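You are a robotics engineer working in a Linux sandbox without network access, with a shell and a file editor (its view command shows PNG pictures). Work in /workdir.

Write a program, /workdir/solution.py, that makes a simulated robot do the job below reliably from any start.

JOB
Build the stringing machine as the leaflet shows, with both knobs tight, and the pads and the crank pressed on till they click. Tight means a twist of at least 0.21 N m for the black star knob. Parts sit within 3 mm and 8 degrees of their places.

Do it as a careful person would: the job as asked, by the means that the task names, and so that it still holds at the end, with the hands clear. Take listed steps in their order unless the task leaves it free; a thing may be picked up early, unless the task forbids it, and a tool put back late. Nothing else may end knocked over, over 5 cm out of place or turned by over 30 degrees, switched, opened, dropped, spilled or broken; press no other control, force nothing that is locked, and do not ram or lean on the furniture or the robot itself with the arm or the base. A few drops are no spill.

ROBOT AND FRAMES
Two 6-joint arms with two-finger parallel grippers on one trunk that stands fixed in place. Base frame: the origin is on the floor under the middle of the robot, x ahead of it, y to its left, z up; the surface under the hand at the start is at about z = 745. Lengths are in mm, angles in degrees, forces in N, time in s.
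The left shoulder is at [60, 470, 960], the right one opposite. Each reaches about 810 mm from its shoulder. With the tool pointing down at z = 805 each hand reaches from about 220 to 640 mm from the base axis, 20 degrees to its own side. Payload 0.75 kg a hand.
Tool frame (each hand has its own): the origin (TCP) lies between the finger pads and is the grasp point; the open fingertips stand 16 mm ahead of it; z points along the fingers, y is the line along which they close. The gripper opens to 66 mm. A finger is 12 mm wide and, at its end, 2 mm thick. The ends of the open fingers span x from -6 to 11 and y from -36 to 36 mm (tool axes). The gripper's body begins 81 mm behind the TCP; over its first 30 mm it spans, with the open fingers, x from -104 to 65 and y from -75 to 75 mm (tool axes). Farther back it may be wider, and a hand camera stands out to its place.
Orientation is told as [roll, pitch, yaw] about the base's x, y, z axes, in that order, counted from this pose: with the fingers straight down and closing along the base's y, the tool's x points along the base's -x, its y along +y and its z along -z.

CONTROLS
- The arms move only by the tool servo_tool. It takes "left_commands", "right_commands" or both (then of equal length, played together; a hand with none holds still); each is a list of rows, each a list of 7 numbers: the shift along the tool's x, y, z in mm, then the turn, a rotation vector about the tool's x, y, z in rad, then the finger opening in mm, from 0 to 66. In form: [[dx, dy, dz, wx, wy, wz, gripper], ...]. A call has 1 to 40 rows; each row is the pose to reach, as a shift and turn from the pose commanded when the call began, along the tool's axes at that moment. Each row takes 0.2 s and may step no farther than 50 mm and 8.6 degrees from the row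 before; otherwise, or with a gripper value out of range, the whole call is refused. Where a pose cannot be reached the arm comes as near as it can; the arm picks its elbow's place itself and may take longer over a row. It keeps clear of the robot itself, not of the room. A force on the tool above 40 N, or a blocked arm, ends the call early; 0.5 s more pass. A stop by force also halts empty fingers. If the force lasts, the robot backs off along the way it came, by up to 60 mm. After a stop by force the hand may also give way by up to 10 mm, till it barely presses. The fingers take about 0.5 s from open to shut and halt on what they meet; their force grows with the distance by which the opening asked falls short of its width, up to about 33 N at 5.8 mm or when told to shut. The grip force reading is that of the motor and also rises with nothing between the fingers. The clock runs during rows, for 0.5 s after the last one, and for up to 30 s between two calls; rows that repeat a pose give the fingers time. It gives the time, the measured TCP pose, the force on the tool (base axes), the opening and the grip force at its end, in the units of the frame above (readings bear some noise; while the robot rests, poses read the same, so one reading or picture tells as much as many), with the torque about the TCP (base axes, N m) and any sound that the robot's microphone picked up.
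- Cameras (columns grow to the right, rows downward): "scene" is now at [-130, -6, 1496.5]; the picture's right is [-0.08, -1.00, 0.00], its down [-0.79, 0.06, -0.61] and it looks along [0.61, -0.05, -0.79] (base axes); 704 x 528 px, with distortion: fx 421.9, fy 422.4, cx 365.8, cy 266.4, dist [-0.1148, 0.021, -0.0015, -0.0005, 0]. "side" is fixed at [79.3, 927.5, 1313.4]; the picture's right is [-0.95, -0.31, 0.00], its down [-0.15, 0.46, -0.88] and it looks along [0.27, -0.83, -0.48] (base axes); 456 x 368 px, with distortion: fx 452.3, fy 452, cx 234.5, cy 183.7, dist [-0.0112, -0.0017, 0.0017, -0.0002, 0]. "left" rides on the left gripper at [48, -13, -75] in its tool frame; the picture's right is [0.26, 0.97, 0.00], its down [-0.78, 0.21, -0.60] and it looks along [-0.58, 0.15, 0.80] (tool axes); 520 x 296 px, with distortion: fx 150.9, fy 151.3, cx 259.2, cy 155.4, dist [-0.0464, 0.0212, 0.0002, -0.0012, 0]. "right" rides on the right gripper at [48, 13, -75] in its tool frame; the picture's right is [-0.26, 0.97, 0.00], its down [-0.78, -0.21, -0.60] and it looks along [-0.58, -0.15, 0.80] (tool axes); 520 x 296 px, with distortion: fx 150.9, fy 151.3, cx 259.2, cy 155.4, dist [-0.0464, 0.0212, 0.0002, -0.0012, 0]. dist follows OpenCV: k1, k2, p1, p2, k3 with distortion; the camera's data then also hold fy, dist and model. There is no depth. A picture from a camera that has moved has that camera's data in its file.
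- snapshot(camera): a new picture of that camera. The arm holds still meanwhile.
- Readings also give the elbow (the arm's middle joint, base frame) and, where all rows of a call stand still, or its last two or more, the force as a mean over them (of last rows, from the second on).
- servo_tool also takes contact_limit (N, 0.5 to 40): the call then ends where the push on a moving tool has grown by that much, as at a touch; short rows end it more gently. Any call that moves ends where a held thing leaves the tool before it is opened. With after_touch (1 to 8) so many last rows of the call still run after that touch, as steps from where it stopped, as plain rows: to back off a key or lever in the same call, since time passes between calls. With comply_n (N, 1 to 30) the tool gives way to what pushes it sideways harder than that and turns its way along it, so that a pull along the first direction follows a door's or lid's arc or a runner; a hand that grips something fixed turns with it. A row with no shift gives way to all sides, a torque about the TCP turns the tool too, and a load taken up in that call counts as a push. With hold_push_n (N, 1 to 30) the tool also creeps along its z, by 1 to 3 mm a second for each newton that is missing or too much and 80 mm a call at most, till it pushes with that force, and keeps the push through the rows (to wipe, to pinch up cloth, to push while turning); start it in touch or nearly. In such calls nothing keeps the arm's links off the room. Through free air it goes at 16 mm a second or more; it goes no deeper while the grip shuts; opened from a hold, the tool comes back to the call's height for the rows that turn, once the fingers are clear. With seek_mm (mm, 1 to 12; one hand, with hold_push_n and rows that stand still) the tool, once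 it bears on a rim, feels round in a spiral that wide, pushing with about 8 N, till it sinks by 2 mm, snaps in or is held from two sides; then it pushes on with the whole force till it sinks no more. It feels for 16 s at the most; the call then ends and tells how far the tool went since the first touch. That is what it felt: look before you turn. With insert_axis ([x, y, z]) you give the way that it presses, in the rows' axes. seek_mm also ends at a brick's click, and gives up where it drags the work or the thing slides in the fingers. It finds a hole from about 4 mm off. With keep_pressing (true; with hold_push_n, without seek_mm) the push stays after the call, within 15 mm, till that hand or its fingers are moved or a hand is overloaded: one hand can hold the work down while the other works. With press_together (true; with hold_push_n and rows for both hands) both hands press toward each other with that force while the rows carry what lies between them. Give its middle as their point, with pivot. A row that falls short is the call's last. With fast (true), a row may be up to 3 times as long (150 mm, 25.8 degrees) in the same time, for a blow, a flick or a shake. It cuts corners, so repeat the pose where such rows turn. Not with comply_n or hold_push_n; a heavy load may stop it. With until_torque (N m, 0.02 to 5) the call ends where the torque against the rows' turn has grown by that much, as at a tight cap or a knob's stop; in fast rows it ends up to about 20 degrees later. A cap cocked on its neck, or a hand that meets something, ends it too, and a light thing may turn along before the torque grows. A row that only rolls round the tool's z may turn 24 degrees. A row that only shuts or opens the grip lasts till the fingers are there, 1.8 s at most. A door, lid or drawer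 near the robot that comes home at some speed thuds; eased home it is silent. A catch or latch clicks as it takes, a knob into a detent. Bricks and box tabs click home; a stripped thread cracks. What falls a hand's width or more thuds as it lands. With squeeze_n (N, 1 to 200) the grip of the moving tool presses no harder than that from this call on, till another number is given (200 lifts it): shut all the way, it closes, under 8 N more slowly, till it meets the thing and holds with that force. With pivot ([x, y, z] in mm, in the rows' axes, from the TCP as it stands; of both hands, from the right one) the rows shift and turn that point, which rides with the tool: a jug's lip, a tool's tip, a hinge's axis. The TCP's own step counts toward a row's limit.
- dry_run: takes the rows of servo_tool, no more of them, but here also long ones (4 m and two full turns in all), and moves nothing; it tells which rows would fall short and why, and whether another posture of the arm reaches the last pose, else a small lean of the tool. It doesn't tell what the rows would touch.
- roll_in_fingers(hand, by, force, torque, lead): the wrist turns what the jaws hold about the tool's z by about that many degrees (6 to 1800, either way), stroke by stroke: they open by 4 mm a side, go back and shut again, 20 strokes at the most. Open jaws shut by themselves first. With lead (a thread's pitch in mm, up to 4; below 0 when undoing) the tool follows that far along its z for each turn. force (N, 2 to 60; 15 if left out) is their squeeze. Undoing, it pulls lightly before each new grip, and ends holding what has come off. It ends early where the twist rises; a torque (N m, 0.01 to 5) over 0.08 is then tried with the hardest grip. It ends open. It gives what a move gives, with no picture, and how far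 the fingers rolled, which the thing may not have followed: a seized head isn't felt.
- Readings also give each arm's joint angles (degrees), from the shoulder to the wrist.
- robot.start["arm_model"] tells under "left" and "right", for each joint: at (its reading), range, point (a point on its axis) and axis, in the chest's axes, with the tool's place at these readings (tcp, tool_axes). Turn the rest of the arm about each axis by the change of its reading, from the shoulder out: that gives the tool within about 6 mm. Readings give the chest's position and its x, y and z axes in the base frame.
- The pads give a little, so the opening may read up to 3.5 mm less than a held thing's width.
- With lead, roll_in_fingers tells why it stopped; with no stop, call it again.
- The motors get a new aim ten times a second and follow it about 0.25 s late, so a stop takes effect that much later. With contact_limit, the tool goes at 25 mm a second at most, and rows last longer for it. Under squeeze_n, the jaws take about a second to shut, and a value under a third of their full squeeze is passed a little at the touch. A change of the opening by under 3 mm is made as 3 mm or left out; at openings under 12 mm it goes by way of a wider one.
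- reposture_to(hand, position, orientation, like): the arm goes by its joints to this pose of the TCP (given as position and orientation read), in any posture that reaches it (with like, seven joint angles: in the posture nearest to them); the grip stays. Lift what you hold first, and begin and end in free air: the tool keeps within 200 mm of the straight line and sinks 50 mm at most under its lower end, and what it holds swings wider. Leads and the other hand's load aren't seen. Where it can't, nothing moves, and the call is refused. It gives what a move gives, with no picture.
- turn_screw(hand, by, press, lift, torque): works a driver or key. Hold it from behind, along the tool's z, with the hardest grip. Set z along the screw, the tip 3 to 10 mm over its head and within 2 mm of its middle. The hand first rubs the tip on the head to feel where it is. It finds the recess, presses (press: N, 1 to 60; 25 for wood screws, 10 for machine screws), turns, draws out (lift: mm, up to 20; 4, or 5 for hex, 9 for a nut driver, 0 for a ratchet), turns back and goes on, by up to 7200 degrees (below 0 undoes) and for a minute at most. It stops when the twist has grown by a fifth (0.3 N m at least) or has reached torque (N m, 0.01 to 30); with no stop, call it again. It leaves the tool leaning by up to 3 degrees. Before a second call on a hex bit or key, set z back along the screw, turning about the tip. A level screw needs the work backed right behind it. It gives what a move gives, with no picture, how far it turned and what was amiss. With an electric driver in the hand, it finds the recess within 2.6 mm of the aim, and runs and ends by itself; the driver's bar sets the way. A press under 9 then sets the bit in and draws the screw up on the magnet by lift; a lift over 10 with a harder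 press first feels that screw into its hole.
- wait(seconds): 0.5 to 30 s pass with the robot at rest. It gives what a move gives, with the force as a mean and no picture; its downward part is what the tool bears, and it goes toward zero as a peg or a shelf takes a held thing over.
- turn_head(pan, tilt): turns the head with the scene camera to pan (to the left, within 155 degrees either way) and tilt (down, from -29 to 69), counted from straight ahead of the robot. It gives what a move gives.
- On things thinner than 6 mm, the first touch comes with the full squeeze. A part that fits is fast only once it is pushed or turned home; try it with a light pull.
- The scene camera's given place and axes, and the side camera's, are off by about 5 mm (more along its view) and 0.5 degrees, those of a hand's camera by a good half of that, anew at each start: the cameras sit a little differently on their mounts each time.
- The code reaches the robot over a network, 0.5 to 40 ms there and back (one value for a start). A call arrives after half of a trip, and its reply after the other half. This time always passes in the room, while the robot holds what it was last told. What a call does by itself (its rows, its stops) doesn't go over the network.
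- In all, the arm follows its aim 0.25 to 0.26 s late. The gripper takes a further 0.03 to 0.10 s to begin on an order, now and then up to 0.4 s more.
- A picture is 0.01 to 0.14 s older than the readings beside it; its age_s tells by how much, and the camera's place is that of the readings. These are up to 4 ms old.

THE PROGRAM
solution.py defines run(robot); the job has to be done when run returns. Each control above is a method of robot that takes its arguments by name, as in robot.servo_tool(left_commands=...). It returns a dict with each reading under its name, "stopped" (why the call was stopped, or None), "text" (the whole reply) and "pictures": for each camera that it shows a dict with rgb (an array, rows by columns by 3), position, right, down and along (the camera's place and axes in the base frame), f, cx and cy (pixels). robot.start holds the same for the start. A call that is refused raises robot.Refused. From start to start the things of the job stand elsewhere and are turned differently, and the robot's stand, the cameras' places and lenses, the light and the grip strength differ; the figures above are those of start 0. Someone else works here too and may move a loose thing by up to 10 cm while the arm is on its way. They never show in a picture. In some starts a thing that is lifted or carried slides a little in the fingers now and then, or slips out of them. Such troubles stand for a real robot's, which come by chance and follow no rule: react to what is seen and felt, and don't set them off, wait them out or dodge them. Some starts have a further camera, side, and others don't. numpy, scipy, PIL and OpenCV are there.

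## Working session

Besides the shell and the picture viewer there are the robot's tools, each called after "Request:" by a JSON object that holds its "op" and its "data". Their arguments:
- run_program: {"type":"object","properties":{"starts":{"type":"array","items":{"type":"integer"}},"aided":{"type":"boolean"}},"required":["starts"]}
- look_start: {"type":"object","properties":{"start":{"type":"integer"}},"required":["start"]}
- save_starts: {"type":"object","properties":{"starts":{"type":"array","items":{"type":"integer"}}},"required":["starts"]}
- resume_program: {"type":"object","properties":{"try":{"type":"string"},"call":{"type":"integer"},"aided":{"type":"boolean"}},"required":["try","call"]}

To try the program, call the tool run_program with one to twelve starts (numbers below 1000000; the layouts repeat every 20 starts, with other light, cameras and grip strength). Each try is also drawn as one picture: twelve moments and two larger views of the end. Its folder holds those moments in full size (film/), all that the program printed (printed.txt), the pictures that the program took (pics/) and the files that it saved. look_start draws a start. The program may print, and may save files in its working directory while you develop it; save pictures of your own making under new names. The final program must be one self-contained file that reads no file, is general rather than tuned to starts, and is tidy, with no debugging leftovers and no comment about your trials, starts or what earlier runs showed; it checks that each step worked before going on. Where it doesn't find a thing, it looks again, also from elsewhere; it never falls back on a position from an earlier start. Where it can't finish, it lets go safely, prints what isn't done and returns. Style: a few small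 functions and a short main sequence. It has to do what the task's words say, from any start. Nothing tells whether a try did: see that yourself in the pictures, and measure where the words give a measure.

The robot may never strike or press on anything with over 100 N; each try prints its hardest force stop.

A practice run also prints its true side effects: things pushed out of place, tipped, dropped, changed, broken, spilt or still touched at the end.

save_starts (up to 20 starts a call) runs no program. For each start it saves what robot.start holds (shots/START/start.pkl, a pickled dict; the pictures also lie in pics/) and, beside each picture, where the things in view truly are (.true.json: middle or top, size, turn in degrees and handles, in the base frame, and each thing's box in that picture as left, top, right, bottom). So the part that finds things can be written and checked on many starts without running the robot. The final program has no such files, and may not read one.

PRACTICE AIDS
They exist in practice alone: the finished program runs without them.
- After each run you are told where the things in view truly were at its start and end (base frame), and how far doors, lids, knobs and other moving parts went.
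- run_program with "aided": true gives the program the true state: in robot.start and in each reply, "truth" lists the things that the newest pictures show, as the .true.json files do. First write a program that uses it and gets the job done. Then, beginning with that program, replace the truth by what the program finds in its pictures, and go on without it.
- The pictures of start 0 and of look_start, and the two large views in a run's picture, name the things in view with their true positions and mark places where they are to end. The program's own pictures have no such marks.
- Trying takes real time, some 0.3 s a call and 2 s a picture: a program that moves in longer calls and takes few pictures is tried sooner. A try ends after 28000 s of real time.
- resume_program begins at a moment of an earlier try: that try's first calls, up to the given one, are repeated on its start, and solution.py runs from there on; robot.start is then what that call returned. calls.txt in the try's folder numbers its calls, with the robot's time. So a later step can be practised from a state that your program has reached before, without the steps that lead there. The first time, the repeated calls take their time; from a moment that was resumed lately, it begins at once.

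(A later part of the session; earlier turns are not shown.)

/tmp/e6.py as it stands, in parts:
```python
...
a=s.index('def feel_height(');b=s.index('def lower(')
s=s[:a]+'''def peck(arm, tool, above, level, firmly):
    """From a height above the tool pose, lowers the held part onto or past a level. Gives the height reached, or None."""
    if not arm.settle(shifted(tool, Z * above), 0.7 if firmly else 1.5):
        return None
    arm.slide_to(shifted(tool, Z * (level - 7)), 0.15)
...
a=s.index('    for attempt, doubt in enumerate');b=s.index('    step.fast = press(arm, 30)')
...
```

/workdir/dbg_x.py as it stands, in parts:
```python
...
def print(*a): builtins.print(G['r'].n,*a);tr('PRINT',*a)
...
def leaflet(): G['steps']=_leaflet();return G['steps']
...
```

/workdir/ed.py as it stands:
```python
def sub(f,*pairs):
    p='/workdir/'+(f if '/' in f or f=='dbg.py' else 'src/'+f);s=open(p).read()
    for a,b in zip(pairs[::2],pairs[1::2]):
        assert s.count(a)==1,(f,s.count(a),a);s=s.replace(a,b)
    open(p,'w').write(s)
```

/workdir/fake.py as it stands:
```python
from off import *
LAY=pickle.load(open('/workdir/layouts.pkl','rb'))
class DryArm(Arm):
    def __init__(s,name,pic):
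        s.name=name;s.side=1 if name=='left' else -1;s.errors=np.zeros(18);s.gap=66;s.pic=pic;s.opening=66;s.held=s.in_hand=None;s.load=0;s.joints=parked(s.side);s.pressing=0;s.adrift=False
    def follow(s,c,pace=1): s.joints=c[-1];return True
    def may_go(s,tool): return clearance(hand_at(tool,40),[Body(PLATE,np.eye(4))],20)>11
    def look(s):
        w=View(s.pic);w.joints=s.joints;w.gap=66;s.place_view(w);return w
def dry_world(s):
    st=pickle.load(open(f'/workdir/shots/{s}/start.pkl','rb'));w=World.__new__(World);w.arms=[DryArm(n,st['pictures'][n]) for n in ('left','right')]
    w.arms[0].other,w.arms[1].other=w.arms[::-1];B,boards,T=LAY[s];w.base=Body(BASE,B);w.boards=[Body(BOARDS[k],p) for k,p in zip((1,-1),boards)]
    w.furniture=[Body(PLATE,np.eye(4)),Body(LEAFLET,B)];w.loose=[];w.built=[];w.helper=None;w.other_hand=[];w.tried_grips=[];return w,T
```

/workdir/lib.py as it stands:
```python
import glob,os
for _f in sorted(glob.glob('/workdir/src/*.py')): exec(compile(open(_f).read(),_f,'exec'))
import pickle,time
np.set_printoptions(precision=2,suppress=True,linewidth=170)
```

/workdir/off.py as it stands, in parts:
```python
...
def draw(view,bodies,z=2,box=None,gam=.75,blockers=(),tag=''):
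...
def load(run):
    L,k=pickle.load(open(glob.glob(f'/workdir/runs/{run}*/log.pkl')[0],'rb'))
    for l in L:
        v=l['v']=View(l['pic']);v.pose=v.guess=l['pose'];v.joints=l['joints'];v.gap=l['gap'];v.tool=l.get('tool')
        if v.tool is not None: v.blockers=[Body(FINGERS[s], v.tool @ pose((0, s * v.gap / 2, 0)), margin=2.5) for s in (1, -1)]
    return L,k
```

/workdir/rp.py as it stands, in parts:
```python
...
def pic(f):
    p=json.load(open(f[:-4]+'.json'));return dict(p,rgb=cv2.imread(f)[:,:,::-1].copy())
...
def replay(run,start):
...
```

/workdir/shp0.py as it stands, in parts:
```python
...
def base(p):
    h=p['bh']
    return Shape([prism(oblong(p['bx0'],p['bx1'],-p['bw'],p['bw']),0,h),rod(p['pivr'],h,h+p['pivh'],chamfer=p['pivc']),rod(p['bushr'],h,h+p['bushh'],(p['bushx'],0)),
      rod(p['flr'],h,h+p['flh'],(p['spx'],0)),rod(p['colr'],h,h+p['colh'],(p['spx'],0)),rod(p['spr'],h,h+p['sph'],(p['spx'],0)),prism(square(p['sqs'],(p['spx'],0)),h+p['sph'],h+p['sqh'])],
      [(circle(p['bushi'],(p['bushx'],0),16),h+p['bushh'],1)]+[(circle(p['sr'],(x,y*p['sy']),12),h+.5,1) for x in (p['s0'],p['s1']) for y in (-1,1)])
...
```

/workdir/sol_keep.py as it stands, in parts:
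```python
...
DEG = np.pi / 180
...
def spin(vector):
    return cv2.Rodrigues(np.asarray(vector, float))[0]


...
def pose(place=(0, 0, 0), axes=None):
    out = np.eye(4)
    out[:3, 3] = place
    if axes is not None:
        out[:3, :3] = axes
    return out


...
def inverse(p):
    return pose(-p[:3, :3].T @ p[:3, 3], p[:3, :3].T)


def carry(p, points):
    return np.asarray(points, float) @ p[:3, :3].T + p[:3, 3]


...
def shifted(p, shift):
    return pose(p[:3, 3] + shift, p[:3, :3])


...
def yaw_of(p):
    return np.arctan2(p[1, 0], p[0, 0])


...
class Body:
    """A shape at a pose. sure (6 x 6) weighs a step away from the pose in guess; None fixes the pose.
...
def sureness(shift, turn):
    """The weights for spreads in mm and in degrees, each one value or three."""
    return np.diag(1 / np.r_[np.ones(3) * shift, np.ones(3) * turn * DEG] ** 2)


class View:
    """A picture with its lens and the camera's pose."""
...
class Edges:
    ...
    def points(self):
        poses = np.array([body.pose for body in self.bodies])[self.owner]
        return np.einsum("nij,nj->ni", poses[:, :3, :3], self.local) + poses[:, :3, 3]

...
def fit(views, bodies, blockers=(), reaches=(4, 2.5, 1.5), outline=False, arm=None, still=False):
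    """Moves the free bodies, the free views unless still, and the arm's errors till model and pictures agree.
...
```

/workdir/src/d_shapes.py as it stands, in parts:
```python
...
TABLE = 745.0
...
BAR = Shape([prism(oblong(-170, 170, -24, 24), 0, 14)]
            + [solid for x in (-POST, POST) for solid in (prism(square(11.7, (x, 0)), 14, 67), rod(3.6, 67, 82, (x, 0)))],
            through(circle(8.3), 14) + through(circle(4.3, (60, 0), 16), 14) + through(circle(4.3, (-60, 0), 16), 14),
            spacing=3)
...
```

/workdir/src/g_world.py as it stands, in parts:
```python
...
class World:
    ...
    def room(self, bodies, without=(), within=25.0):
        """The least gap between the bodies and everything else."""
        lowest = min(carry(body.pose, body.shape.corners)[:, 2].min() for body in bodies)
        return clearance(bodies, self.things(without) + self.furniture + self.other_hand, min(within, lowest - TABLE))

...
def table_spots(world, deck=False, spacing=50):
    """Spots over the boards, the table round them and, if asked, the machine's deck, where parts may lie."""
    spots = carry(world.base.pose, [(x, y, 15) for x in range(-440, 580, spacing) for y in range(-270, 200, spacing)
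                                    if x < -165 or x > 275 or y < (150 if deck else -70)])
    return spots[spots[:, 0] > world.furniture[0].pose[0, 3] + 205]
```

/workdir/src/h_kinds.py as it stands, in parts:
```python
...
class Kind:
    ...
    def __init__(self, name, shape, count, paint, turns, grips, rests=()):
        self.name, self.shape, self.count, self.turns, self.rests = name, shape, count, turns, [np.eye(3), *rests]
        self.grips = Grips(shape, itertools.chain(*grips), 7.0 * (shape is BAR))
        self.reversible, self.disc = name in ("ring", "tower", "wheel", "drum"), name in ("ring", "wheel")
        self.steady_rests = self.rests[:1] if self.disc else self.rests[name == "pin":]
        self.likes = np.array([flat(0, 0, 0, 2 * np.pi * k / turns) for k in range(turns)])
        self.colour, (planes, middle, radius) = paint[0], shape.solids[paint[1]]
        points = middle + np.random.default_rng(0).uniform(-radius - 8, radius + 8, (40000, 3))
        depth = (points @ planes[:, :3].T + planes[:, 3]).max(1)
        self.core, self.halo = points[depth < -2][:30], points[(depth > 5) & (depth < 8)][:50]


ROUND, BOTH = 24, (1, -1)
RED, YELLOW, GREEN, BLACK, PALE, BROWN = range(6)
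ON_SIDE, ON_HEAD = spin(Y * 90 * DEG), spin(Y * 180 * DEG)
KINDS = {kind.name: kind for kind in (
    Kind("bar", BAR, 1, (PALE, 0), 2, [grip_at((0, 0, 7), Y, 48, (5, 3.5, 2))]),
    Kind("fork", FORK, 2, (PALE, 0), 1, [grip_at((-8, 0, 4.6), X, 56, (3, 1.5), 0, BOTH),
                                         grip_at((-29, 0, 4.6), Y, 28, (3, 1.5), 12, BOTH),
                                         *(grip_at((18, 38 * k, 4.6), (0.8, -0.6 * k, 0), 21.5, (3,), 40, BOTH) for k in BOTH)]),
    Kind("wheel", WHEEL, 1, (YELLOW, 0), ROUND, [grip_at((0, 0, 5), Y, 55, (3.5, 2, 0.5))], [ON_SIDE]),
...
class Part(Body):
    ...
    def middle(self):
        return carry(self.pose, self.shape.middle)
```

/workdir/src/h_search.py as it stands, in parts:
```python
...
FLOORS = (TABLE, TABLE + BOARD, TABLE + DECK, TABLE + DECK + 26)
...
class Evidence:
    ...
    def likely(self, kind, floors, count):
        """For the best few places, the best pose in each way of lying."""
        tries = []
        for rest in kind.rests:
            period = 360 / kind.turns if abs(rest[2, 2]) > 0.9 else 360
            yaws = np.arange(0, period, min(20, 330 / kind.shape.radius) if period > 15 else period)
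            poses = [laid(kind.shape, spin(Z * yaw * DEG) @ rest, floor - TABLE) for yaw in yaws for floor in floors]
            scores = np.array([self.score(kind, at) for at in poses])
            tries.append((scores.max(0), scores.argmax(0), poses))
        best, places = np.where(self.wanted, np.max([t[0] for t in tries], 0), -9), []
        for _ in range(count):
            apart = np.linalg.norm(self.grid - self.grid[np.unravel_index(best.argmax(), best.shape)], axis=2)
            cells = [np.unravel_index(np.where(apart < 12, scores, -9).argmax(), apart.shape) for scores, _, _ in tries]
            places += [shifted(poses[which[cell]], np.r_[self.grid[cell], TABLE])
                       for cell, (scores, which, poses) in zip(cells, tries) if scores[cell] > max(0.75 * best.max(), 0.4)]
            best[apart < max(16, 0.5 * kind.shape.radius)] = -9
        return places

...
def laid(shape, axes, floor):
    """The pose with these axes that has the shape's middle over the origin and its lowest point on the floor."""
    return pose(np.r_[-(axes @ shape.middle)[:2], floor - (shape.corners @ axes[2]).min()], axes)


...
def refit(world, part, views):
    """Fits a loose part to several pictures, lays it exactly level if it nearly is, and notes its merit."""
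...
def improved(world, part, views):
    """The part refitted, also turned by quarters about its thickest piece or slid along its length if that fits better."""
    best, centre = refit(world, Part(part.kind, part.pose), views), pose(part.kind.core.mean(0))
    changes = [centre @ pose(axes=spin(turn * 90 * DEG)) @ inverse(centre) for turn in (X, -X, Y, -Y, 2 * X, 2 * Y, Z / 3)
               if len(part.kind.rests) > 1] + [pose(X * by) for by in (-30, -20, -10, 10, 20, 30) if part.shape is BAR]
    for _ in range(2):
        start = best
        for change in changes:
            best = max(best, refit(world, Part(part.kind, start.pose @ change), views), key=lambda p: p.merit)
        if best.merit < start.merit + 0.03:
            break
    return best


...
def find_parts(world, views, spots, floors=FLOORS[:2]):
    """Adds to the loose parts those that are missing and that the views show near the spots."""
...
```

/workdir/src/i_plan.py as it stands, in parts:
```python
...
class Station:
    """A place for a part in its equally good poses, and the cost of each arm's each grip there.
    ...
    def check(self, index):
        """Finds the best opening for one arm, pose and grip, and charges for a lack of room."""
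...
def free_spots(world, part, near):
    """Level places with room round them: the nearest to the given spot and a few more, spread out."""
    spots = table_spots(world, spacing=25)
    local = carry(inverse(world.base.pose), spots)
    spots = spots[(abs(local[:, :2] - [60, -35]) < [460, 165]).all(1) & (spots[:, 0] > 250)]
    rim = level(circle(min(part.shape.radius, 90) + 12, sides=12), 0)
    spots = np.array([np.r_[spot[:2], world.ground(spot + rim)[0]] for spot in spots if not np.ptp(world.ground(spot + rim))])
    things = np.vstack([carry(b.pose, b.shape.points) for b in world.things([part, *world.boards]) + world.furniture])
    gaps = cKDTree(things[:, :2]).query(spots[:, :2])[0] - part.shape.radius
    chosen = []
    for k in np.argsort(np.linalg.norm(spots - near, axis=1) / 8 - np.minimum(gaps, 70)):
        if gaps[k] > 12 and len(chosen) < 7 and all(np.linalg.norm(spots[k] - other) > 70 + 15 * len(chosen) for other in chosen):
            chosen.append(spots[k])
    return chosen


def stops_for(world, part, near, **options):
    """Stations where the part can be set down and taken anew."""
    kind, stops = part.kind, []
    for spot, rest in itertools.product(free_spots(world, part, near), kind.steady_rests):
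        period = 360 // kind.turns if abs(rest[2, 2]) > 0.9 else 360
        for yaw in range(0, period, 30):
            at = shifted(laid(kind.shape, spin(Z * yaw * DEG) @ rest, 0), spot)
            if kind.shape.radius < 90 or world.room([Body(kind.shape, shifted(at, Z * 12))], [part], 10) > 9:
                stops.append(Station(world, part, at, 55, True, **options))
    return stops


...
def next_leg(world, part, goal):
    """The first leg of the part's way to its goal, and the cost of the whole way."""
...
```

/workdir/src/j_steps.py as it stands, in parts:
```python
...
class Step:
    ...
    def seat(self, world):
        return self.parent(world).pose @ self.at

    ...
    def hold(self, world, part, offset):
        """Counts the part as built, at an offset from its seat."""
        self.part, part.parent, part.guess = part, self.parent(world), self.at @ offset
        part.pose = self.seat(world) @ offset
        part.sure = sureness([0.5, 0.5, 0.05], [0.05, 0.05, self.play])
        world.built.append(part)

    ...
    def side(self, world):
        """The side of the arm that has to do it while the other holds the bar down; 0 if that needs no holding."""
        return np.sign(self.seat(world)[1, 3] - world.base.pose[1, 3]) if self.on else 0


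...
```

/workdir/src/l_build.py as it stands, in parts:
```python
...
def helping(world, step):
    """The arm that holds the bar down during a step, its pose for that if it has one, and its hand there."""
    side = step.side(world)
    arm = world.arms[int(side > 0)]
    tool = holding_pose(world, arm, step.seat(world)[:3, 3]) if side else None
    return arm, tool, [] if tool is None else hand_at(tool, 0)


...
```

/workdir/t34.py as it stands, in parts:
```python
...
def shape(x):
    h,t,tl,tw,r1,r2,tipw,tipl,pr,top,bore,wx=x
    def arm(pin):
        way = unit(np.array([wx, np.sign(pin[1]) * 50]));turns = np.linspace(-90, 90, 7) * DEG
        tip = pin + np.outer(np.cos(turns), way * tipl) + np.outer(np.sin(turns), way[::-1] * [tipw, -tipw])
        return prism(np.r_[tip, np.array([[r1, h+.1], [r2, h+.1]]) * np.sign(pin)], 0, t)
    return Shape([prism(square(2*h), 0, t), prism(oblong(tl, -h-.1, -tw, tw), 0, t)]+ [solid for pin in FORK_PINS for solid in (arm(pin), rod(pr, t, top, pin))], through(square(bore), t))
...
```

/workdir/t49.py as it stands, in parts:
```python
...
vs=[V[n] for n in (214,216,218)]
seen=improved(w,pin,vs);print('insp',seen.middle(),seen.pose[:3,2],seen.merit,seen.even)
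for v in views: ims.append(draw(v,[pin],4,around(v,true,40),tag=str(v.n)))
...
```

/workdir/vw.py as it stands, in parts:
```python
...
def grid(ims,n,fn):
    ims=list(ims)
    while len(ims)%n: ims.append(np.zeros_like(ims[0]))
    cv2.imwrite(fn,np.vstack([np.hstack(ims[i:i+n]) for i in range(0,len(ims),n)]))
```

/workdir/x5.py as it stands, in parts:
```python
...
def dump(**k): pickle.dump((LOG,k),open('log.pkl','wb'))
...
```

View /workdir/v/a.png

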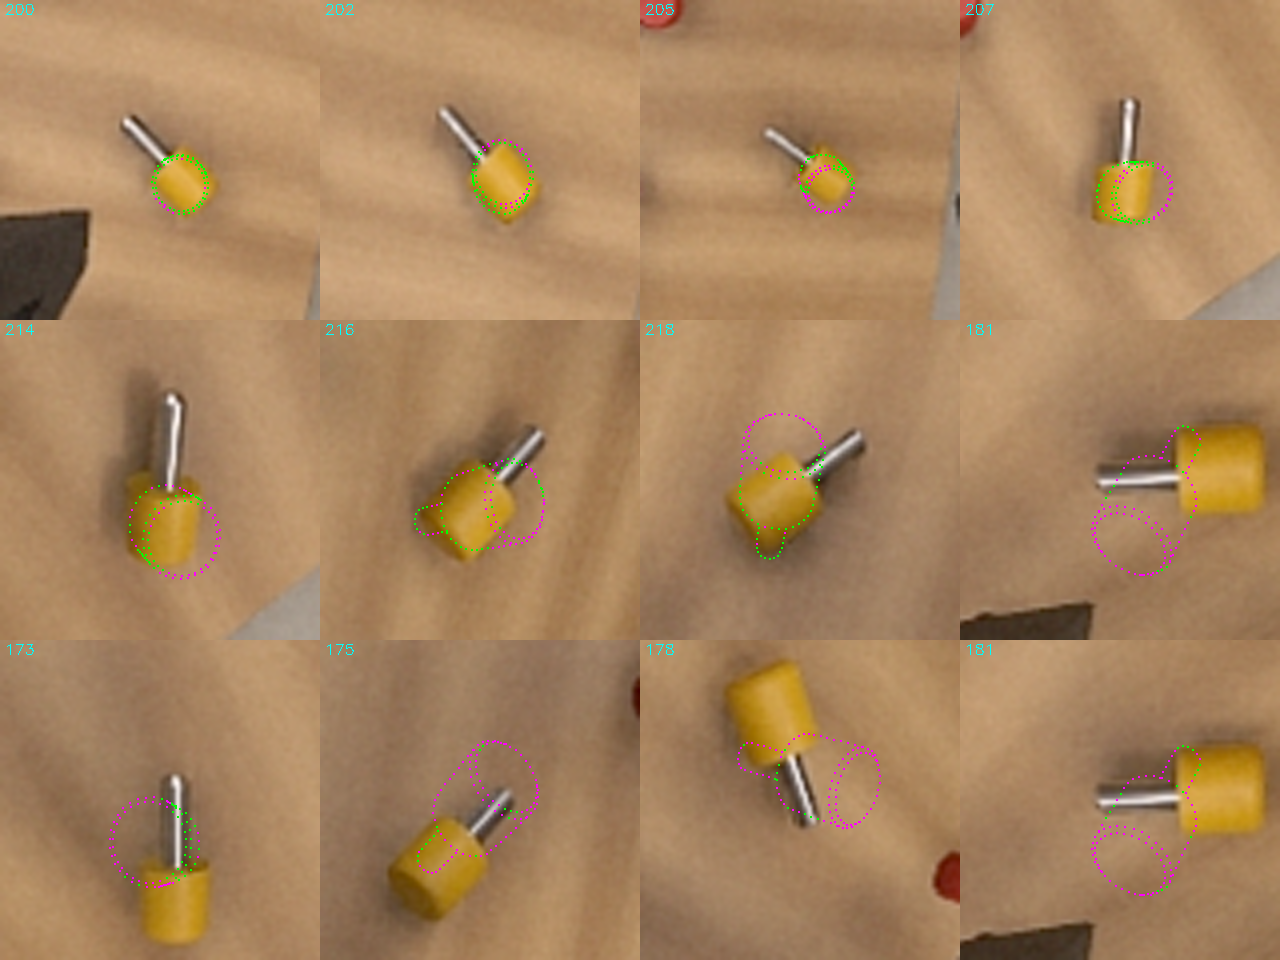

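```bash
cd /workdir && cat ed.py && python - <<'EOF'
from ed import sub
sub('src/h_kinds.py','''        self.core, self.halo = points[depth < -2][:30], points[(depth > 5) & (depth < 8)][:50]
''','''        self.core, self.halo = points[depth < -2][:30], points[(depth > 5) & (depth < 8)][:50]

    def attitudes(self, rests, step=30):
        """The axes that it can have when it lies in one of the given ways, with headings so many degrees apart."""
        return [spin(Z * yaw * DEG) @ rest for rest in rests
                for yaw in np.arange(0, 360 / self.turns if abs(rest[2, 2]) > 0.9 else 360, step)]
''')
sub('src/h_search.py','''            period = 360 / kind.turns if abs(rest[2, 2]) > 0.9 else 360
            yaws = np.arange(0, period, min(20, 330 / kind.shape.radius) if period > 15 else period)
            poses = [laid(kind.shape, spin(Z * yaw * DEG) @ rest, floor - TABLE) for yaw in yaws for floor in floors]
''','''            attitudes = kind.attitudes([rest], min(20, 330 / kind.shape.radius))
            poses = [laid(kind.shape, axes, floor - TABLE) for axes in attitudes for floor in floors]
''','''    """The part refitted, also turned by quarters about its thickest piece or slid along its length if that fits better."""
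    best, centre = refit(world, Part(part.kind, part.pose), views), pose(part.kind.core.mean(0))
    changes = [centre @ pose(axes=spin(turn * 90 * DEG)) @ inverse(centre) for turn in (X, -X, Y, -Y, 2 * X, 2 * Y, Z / 3)
               if len(part.kind.rests) > 1] + [pose(X * by) for by in (-30, -20, -10, 10, 20, 30) if part.shape is BAR]
    for _ in range(2):
        start = best
        for change in changes:
            best = max(best, refit(world, Part(part.kind, start.pose @ change), views), key=lambda p: p.merit)
        if best.merit < start.merit + 0.03:
            break
    return best
''','''    """The part refitted, also turned about its thickest piece or slid along its length if that fits better."""
    kind, centre = part.kind, part.kind.core.mean(0)
    best, rolls = refit(world, Part(kind, part.pose), views), len(kind.rests) > 1
    quarters = [spin(turn * 90 * DEG) for turn in (X, -X, Y, -Y, 2 * X, 2 * Y, Z / 3)]
    for _ in range(2):
        start = best
        turned = [start.pose[:3, :3] @ quarter for quarter in quarters] + kind.attitudes(kind.rests) * (start.merit < 0.6)
        poses = [pose(carry(start.pose, centre), axes) @ pose(-centre) for axes in turned if rolls]
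        poses += [start.pose @ pose(X * by) for by in (-30, -20, -10, 10, 20, 30) if part.shape is BAR]
        best = max([start] + [refit(world, Part(kind, at), views) for at in poses], key=lambda p: p.merit)
        if best.merit < start.merit + 0.03:
            break
    return best
''')
sub('src/i_plan.py','''    for spot, rest in itertools.product(free_spots(world, part, near), kind.steady_rests):
        period = 360 // kind.turns if abs(rest[2, 2]) > 0.9 else 360
        for yaw in range(0, period, 30):
            at = shifted(laid(kind.shape, spin(Z * yaw * DEG) @ rest, 0), spot)
            if kind.shape.radius < 90 or world.room([Body(kind.shape, shifted(at, Z * 12))], [part], 10) > 9:
                stops.append(Station(world, part, at, 55, True, **options))
''','''    for spot, axes in itertools.product(free_spots(world, part, near), kind.attitudes(kind.steady_rests)):
        at = shifted(laid(kind.shape, axes, 0), spot)
        if kind.shape.radius < 90 or world.room([Body(kind.shape, shifted(at, Z * 12))], [part], 10) > 9:
            stops.append(Station(world, part, at, 55, True, **options))
''')
EOF
python - <<'EOF'
from lib import *
for k in KINDS.values(): print(k.name,round(k.shape.radius),min(20,330/k.shape.radius),360/k.turns,len(k.attitudes(k.rests)))
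EOF
time python t49.py | tail -2
```

```text
def sub(f,*pairs):
    p='/workdir/'+(f if '/' in f or f=='dbg.py' else 'src/'+f);s=open(p).read()
    for a,b in zip(pairs[::2],pairs[1::2]):
        assert s.count(a)==1,(f,s.count(a),a);s=s.replace(a,b)
    open(p,'w').write(s)
bar 177 1.869545859378601 180.0 6
fork 89 3.7275152217235017 360.0 12
wheel 27 12.41642504641348 15.0 13
ring 28 11.894643945233545 15.0 13
tower 36 9.130630923032186 90.0 15
drum 28 11.845358990188997 15.0 13
crank 42 7.893652648439069 360.0 36
knob 19 17.361168642088266 60.0 16
pin 23 14.461430182221655 15.0 14
pad 14 20 15.0 14
holder 17 19.659102936814943 15.0 1
cand [436. 444. 766.] [ 0.  0. -1.] -> [436. 441. 771.] [ 0.04 -0.12 -0.99] 0.3 False
cand [436. 444. 766.] [ 0.  0. -1.] -> [436. 439. 767.] [ 0.01 -0.16 -0.99] 0.32 FalseTraceback (most recent call last):
  File "/workdir/t49.py", line 21, in <module>
    find_parts(w,views,spots,FLOORS)
    ~~~~~~~~~~^^^^^^^^^^^^^^^^^^^^^^
  File "/workdir/src/h_search.py", line 205, in find_parts
    part = part if part.plain() else improved(world, part, best_views(views, part.middle()))
                                     ~~~~~~~~^^^^^^^^^^^^^^^^^^^^^^^^^^^^^^^^^^^^^^^^^^^^^^^
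  File "/workdir/src/h_search.py", line 173, in improved
    turned = [start.pose[:3, :3] @ quarter for quarter in quarters] + kind.attitudes(kind.rests) * (start.merit < 0.6)
                                                                      ~~~~~~~~~~~~~~~~~~~~~~~~~~~^~~~~~~~~~~~~~~~~~~~~
TypeError: can't multiply sequence by non-int of type 'numpy.bool'

real	0m10.096s
user	0m12.799s
sys	0m0.397s
```

View /workdir/v/a.png

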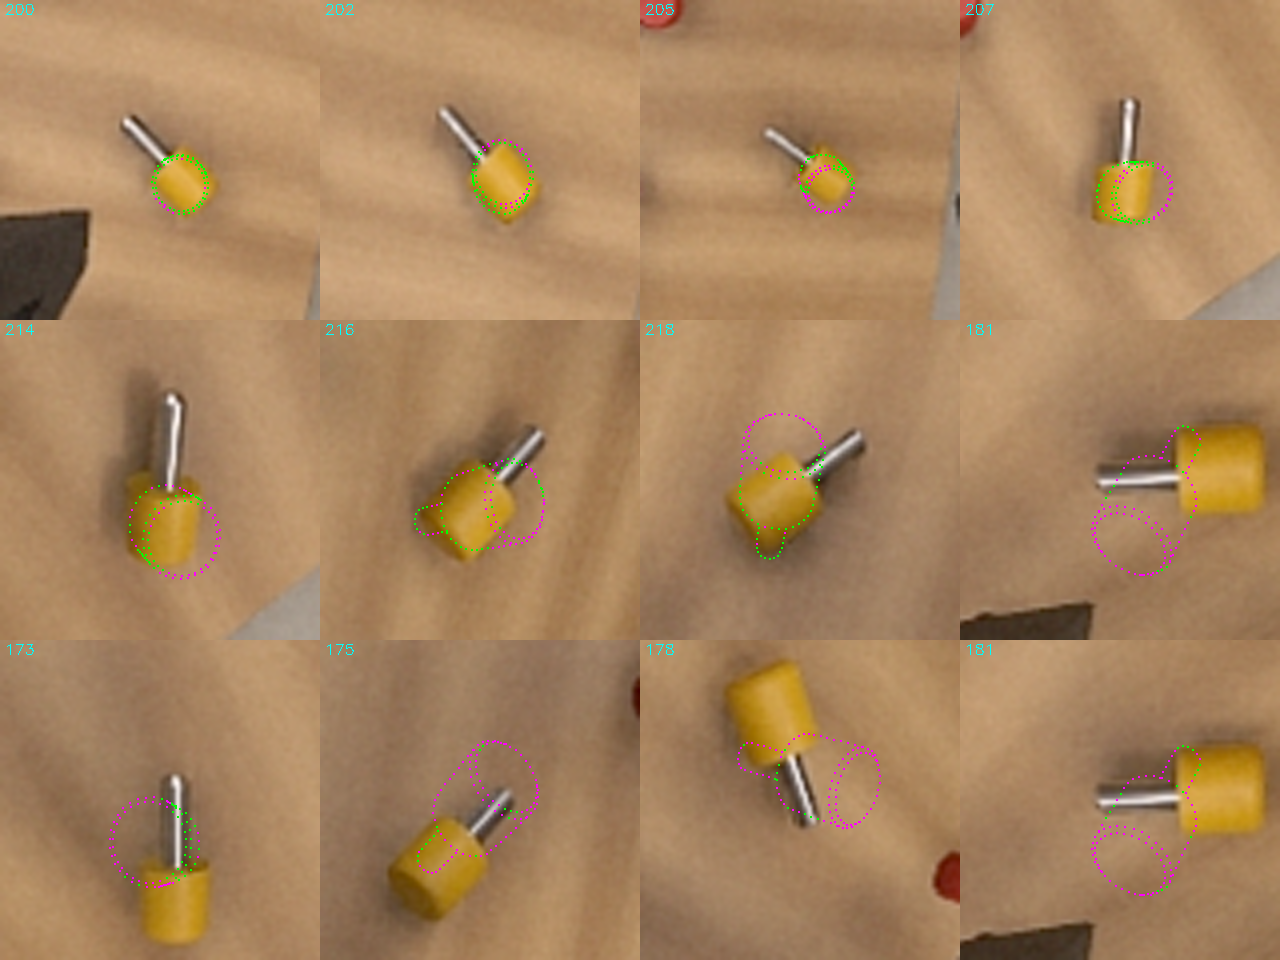

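```bash
cd /workdir && python - <<'EOF'
from ed import sub
sub('h_search.py',' + kind.attitudes(kind.rests) * (start.merit < 0.6)',' + kind.attitudes(kind.rests)')
EOF
sed -i 's/^seen=improved(w,pin,vs);print/t=time.time();seen=improved(w,pin,vs);print(time.time()-t);print/' t49.py
cat >> t49.py <<'EOF'
for at in (pose((434+8,434+12,754+42),ON_HEAD),pose((440,450,754)),pose((425,441,764),spin(Z*2.5)@ON_SIDE)):
    seen=improved(w,Part(kind,at),vs);print('early insp',seen.middle(),seen.pose[:3,2],seen.merit,seen.even)
EOF
time python t49.py | tail -7
```

```text
cand [436. 444. 766.] [ 0.  0. -1.] -> [436. 439. 767.] [ 0.01 -0.16 -0.99] 0.32 False
pin [428.94 425.49 762.74] [ 0.5   0.86 -0.06] 0.6647659074410239 False
1.216677188873291
insp [428.93 425.8  764.03] [ 0.52  0.85 -0.  ] 0.5488079755855612 True
early insp [433.78 440.03 765.58] [ 0.51  0.86 -0.04] 0.4812727998891267 False
early insp [440.45 449.48 770.79] [-0.22 -0.24  0.95] 0.2960234720683925 False
early insp [407.19 454.79 764.03] [-0.9   0.43 -0.  ] 0.03216478221016582 True
real	0m19.144s
user	0m21.636s
sys	0m0.450s
```

View /workdir/v/a.png

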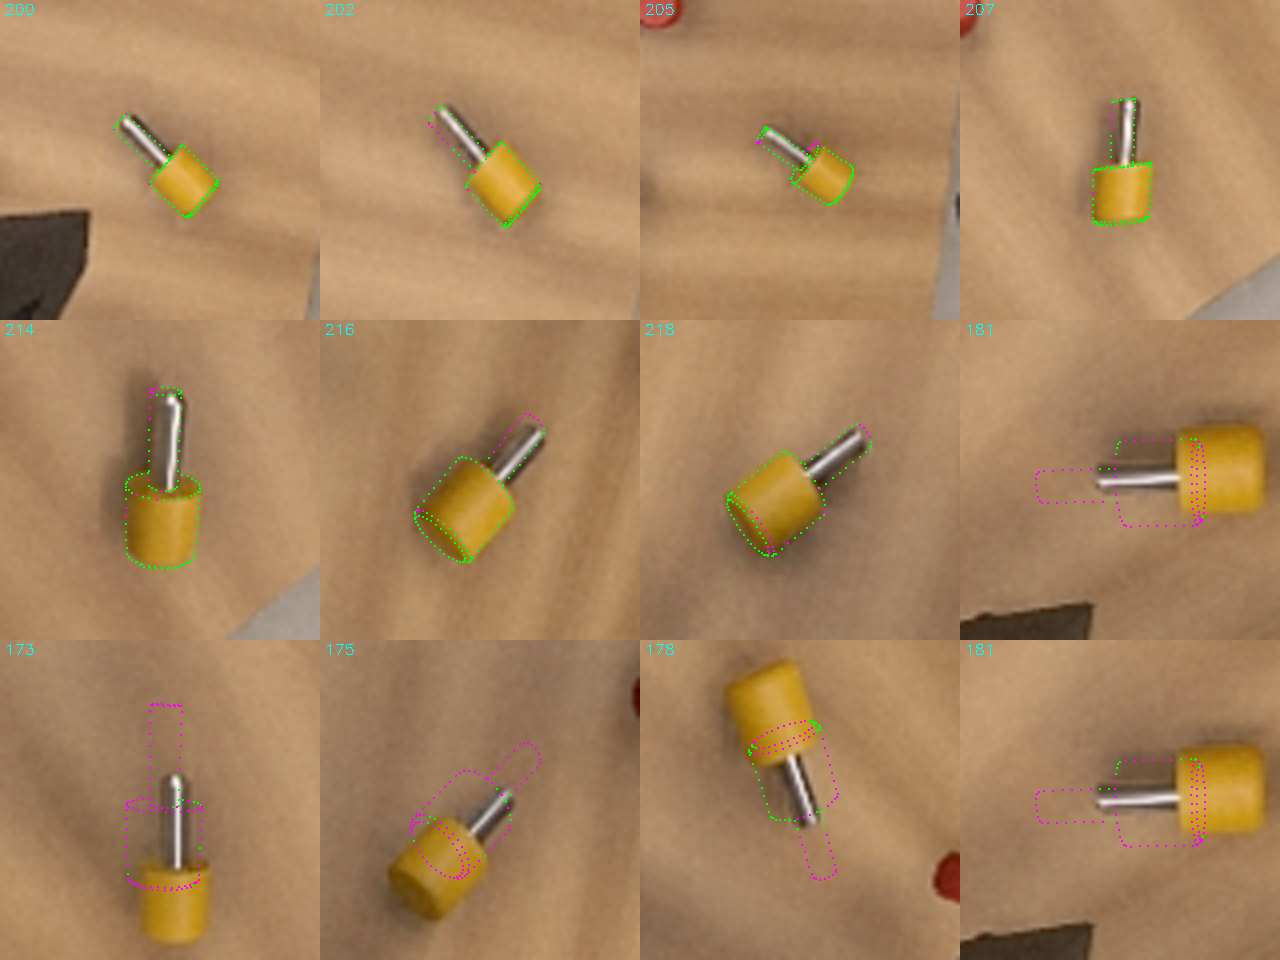

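```bash
cd /workdir && cat runs/062_start210/printed.txt | uniq -c; ls runs/062_start210/pics/*.png | wc -l; ls runs/062_start210/pics/*.png | sed 's/.*\///' | tr '\n' ' ' | cut -c1-2500; python - <<'EOF'
import json
d=json.load(open('shots/210/pics/000_scene.true.json'))
for t in d['things'] if isinstance(d,dict) else d:
    print({k:v for k,v in t.items() if k!='box'})
EOF
```

```text
      1 trying again: the fork is no longer where it was
     13 trying again: no fork could be taken
      1 not done: fork, fork, knob, knob, pad, pad, pad, pad, wheel, drum, crank
168
000_left.png 000_right.png 000_scene.png 000_side.png 005_scene.png 008_left.png 011_left.png 014_left.png 017_left.png 020_left.png 022_left.png 025_left.png 028_left.png 030_left.png 033_left.png 038_right.png 041_right.png 044_right.png 047_right.png 049_right.png 052_right.png 056_right.png 059_right.png 061_right.png 064_right.png 068_left.png 070_left.png 073_left.png 077_right.png 079_right.png 082_right.png 086_left.png 089_left.png 091_left.png 094_left.png 103_left.png 117_right.png 121_right.png 141_right.png 149_right.png 161_right.png 163_right.png 165_right.png 168_right.png 176_left.png 190_left.png 202_right.png 204_right.png 213_left.png 221_left.png 234_left.png 236_left.png 243_right.png 251_right.png 266_right.png 268_right.png 273_left.png 276_left.png 278_left.png 289_left.png 291_left.png 293_left.png 296_left.png 301_left.png 305_right.png 309_left.png 311_left.png 313_left.png 315_left.png 317_left.png 319_left.png 321_left.png 325_left.png 329_right.png 332_left.png 335_left.png 337_left.png 341_right.png 343_right.png 345_right.png 351_left.png 355_right.png 359_left.png 361_left.png 363_left.png 367_right.png 369_right.png 371_right.png 377_left.png 381_right.png 384_left.png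 387_left.png 389_left.png 393_right.png 395_right.png 397_right.png 403_left.png 407_right.png 410_left.png 412_left.png 414_left.png 419_right.png 421_right.png 423_right.png 428_left.png 433_right.png 436_left.png 438_left.png 440_left.png 444_right.png 446_right.png 449_right.png 454_left.png 458_right.png 461_left.png 463_left.png 466_left.png 470_right.png 472_right.png 474_right.png 479_left.png 483_right.png 487_left.png 489_left.png 491_left.png 495_right.png 497_right.png 499_right.png 504_left.png 509_right.png 512_left.png 514_left.png 516_left.png 520_right.png 522_right.png 524_right.png 530_left.png 534_right.png 537_left.png 539_left.png 541_left.png 545_right.png 548_right.png 550_right.png 555_left.png 559_right.png 562_left.png 564_left.png 566_left.png 571_right.png 573_right.png 575_right.png 580_left.png 584_right.png 587_left.png 589_left.png 591_left.png 596_right.png 598_right.png 600_right.png 605_left.png 609_right.png 612_left.png 614_left.png 616_left.png 621_right.png 623_right.png 625_right.png 
{'name': 'white bearing ring', 'centre': [349.0, 379.0, 759.0], 'size': [54.0, 54.0, 12.0], 'yaw': 9.0, 'tilt': 18, 'foot_top_z': [744.0, 774.0]}
{'name': 'turntable bar', 'centre': [256.0, -141.0, 786.0], 'size': [340.0, 48.0, 82.0], 'yaw': -83.0, 'tilt': 0, 'foot_top_z': [745.0, 827.0]}
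{'name': 'yellow lock pin', 'centre': [241.0, 287.0, 775.0], 'size': [20.0, 20.0, 42.0], 'yaw': 155.0, 'tilt': 0, 'foot_top_z': [754.0, 796.0]}
{'name': 'black tower', 'centre': [417.0, 366.0, 776.0], 'size': [40.0, 40.0, 45.0], 'yaw': -172.0, 'tilt': 0, 'foot_top_z': [754.0, 799.0]}
{'name': 'support fork', 'centre': [574.0, 233.0, 764.0], 'size': [90.0, 162.0, 22.0], 'yaw': 95.0, 'tilt': 6, 'foot_top_z': [744.0, 783.0]}
{'name': 'black tower', 'centre': [400.0, -518.0, 776.0], 'size': [40.0, 40.0, 45.0], 'yaw': 92.0, 'tilt': 0, 'foot_top_z': [754.0, 799.0]}
{'name': 'support fork', 'centre': [558.0, -487.0, 765.0], 'size': [90.0, 162.0, 22.0], 'yaw': -100.0, 'tilt': 0, 'foot_top_z': [754.0, 776.0]}
{'name': 'toothed wheel', 'centre': [290.0, -384.0, 759.0], 'size': [56.0, 56.0, 10.0], 'yaw': 92.0, 'tilt': 0, 'foot_top_z': [754.0, 764.0]}
{'name': 'green string drum', 'centre': [385.0, -380.0, 771.0], 'size': [44.0, 44.0, 34.0], 'yaw': 92.0, 'tilt': 0, 'foot_top_z': [754.0, 788.0]}
{'name': 'black star knob', 'centre': [257.0, 340.0, 765.0], 'size': [32.0, 28.0, 22.0], 'yaw': 179.0, 'tilt': 0, 'foot_top_z': [754.0, 776.0]}
{'name': 'red side pad', 'centre': [301.0, 152.0, 754.0], 'size': [18.0, 18.0, 20.0], 'yaw': 2.0, 'tilt': 90, 'foot_top_z': [741.0, 766.0]}
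{'name': 'red side pad', 'centre': [313.0, 293.0, 764.0], 'size': [18.0, 18.0, 20.0], 'yaw': 111.0, 'tilt': 0, 'foot_top_z': [754.0, 774.0]}
{'name': 'black star knob', 'centre': [393.0, -451.0, 765.0], 'size': [32.0, 28.0, 22.0], 'yaw': 92.0, 'tilt': 0, 'foot_top_z': [754.0, 776.0]}
{'name': 'red side pad', 'centre': [236.0, -385.0, 764.0], 'size': [18.0, 18.0, 20.0], 'yaw': 34.0, 'tilt': 0, 'foot_top_z': [754.0, 774.0]}
{'name': 'red side pad', 'centre': [257.0, -544.0, 764.0], 'size': [18.0, 18.0, 20.0], 'yaw': -135.0, 'tilt': 0, 'foot_top_z': [754.0, 774.0]}
{'name': 'winding crank', 'centre': [336.0, -495.0, 764.0], 'size': [71.0, 22.0, 40.0], 'yaw': 84.0, 'tilt': 90, 'foot_top_z': [751.0, 777.0]}
```

View /workdir/runs/062_start210/film.png

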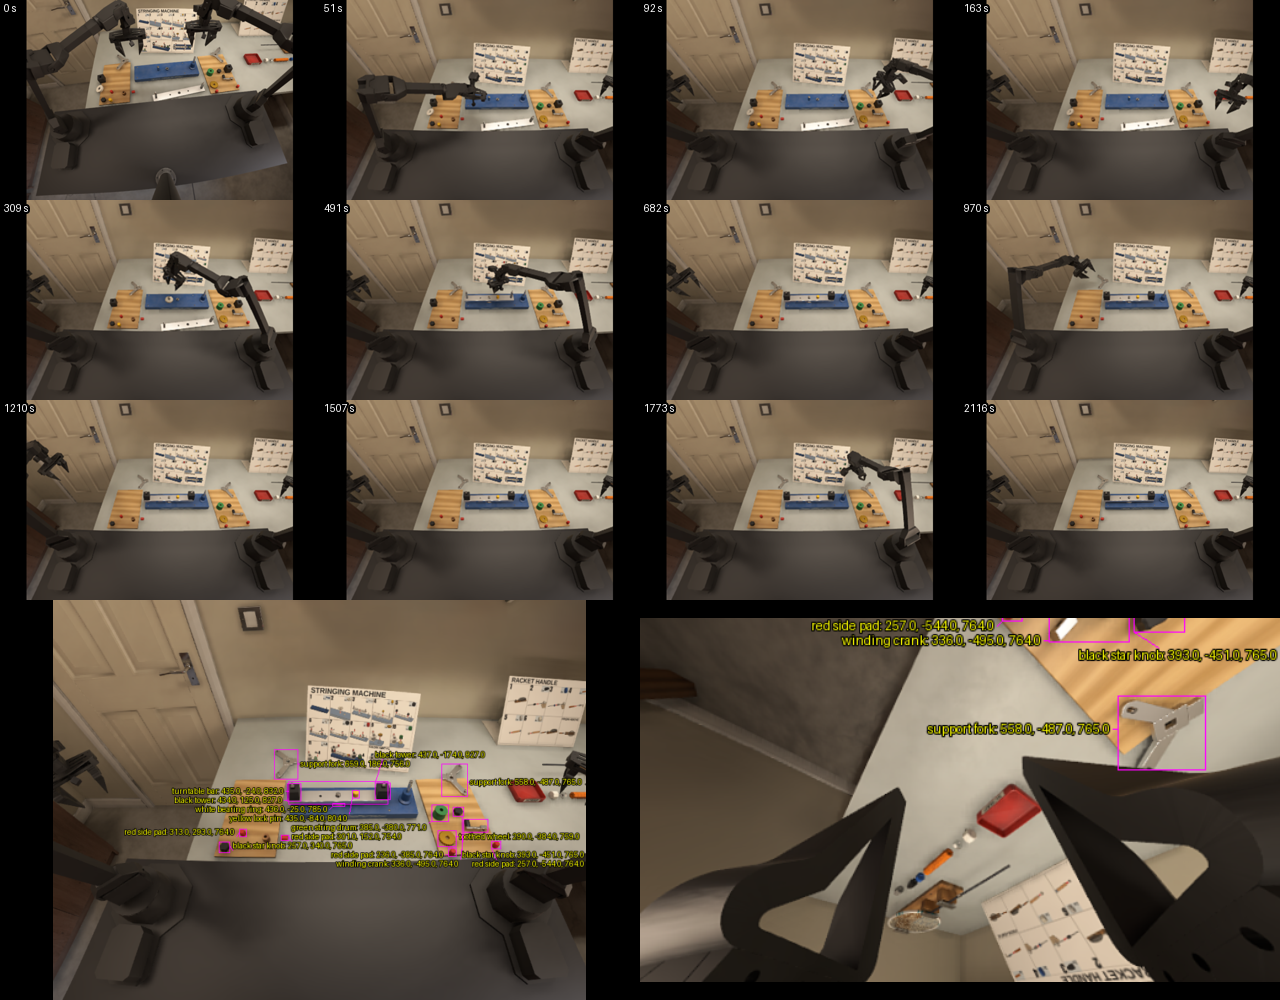

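```bash
cd /workdir && cat > t50.py <<'EOF'
from rp import *
w,V=replay('062',210)
if not os.path.exists('c210.pkl'):
    find_parts(w,[V[n] for n in sorted(V) if n<=82],table_spots(w))
    pickle.dump(([(p.kind.name,p.pose,p.merit,p.even) for p in w.loose]),open('c210.pkl','wb'))
w.loose=[]
for n,p,m,e in pickle.load(open('c210.pkl','rb')):
    if n not in('ring','bar','pin','tower') and not (n=='fork' and p[1,3]>0): q=Part(KINDS[n],p);q.merit,q.even=m,e;w.loose.append(q)
steps=leaflet()
for s in steps[:5]: s.hold(w,Part(s.kind,np.eye(4)),np.eye(4))
print('base',w.base.pose[:3,3],yaw_of(w.base.pose)/DEG,w.furniture[0].pose[:3,3])
spots=table_spots(w,True);spots=spots[np.linalg.norm((spots-[574,233,0])[:,:2],axis=1)<260]
find_parts(w,[V[n] for n in (309,311,313,315,317,319,321)],spots,FLOORS)
f=w.loose.pop();print(f.kind.name,f.middle(),f.merit)
vs=[V[n] for n in (332,335,337)]
f=improved(w,f,vs);print(f.middle(),yaw_of(f.pose)/DEG,f.merit,f.even,'local',carry(inverse(w.base.pose),f.middle()));w.loose.append(f)
L=w.furniture[1]
sc=View(pic('runs/062_start210/pics/005_scene.png'));sc.sure=sureness(5,.5);fit([sc],[w.base,*w.boards],(),(5,3,2,1.5))
grid([draw(v,[f,L],1,tag=str(v.n)) for v in vs+[V[309],V[311],V[313]]]+[cv2.resize(draw(sc,[f,L],2,(200,50,460,198)),(520,296))],3,'v/a.png')
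step=steps[5]
helper,holding,beside=helping(w,step)
for part in [p for p in w.loose if p.kind.name=='fork']:
    goal=Station(w,part,step.seat(w),45,False,step.side(w),beside)
    src=Station(w,part,part.pose,60,True)
    print(part.middle(),'reachable grips',np.isfinite(src.costs).sum((1,2)),'goal',np.isfinite(goal.costs).sum((1,2)))
    for idx in np.argwhere(np.isfinite(src.costs)): src.check(tuple(map(int,idx)))
    print(' with room',np.isfinite(src.costs).sum((1,2)),src.costs.min((1,2)))
    print(' spots',np.round(free_spots(w,part,part.middle())).tolist())
    print(next_leg(w,part,goal)[0])
pickle.dump(f.pose,open('f210.pkl','wb'))
EOF
time python t50.py
```

```text
cal 0.7228370883266937
cal 0.7383529163697986
base [439.6 -29.7 745. ] -89.60545014403544 [ 2.46 -5.16  2.81]
fork [662.24 182.05 756.03] 0.5258628067554316
[662.43 181.23 756.  ] 99.91749334810673 0.4507864036062491 True local [-209.39  224.28   11.  ]
[ 565.72 -490.09  765.01] reachable grips [ 0 56] goal [83  0]
 with room [ 0 36] [ inf 0.06]
 spots []
inf
[662.43 181.23 756.  ] reachable grips [2 0] goal [83  0]
 with room [0 0] [inf inf]
 spots []
inf
real	0m49.113s
user	0m50.810s
sys	0m0.917s
```

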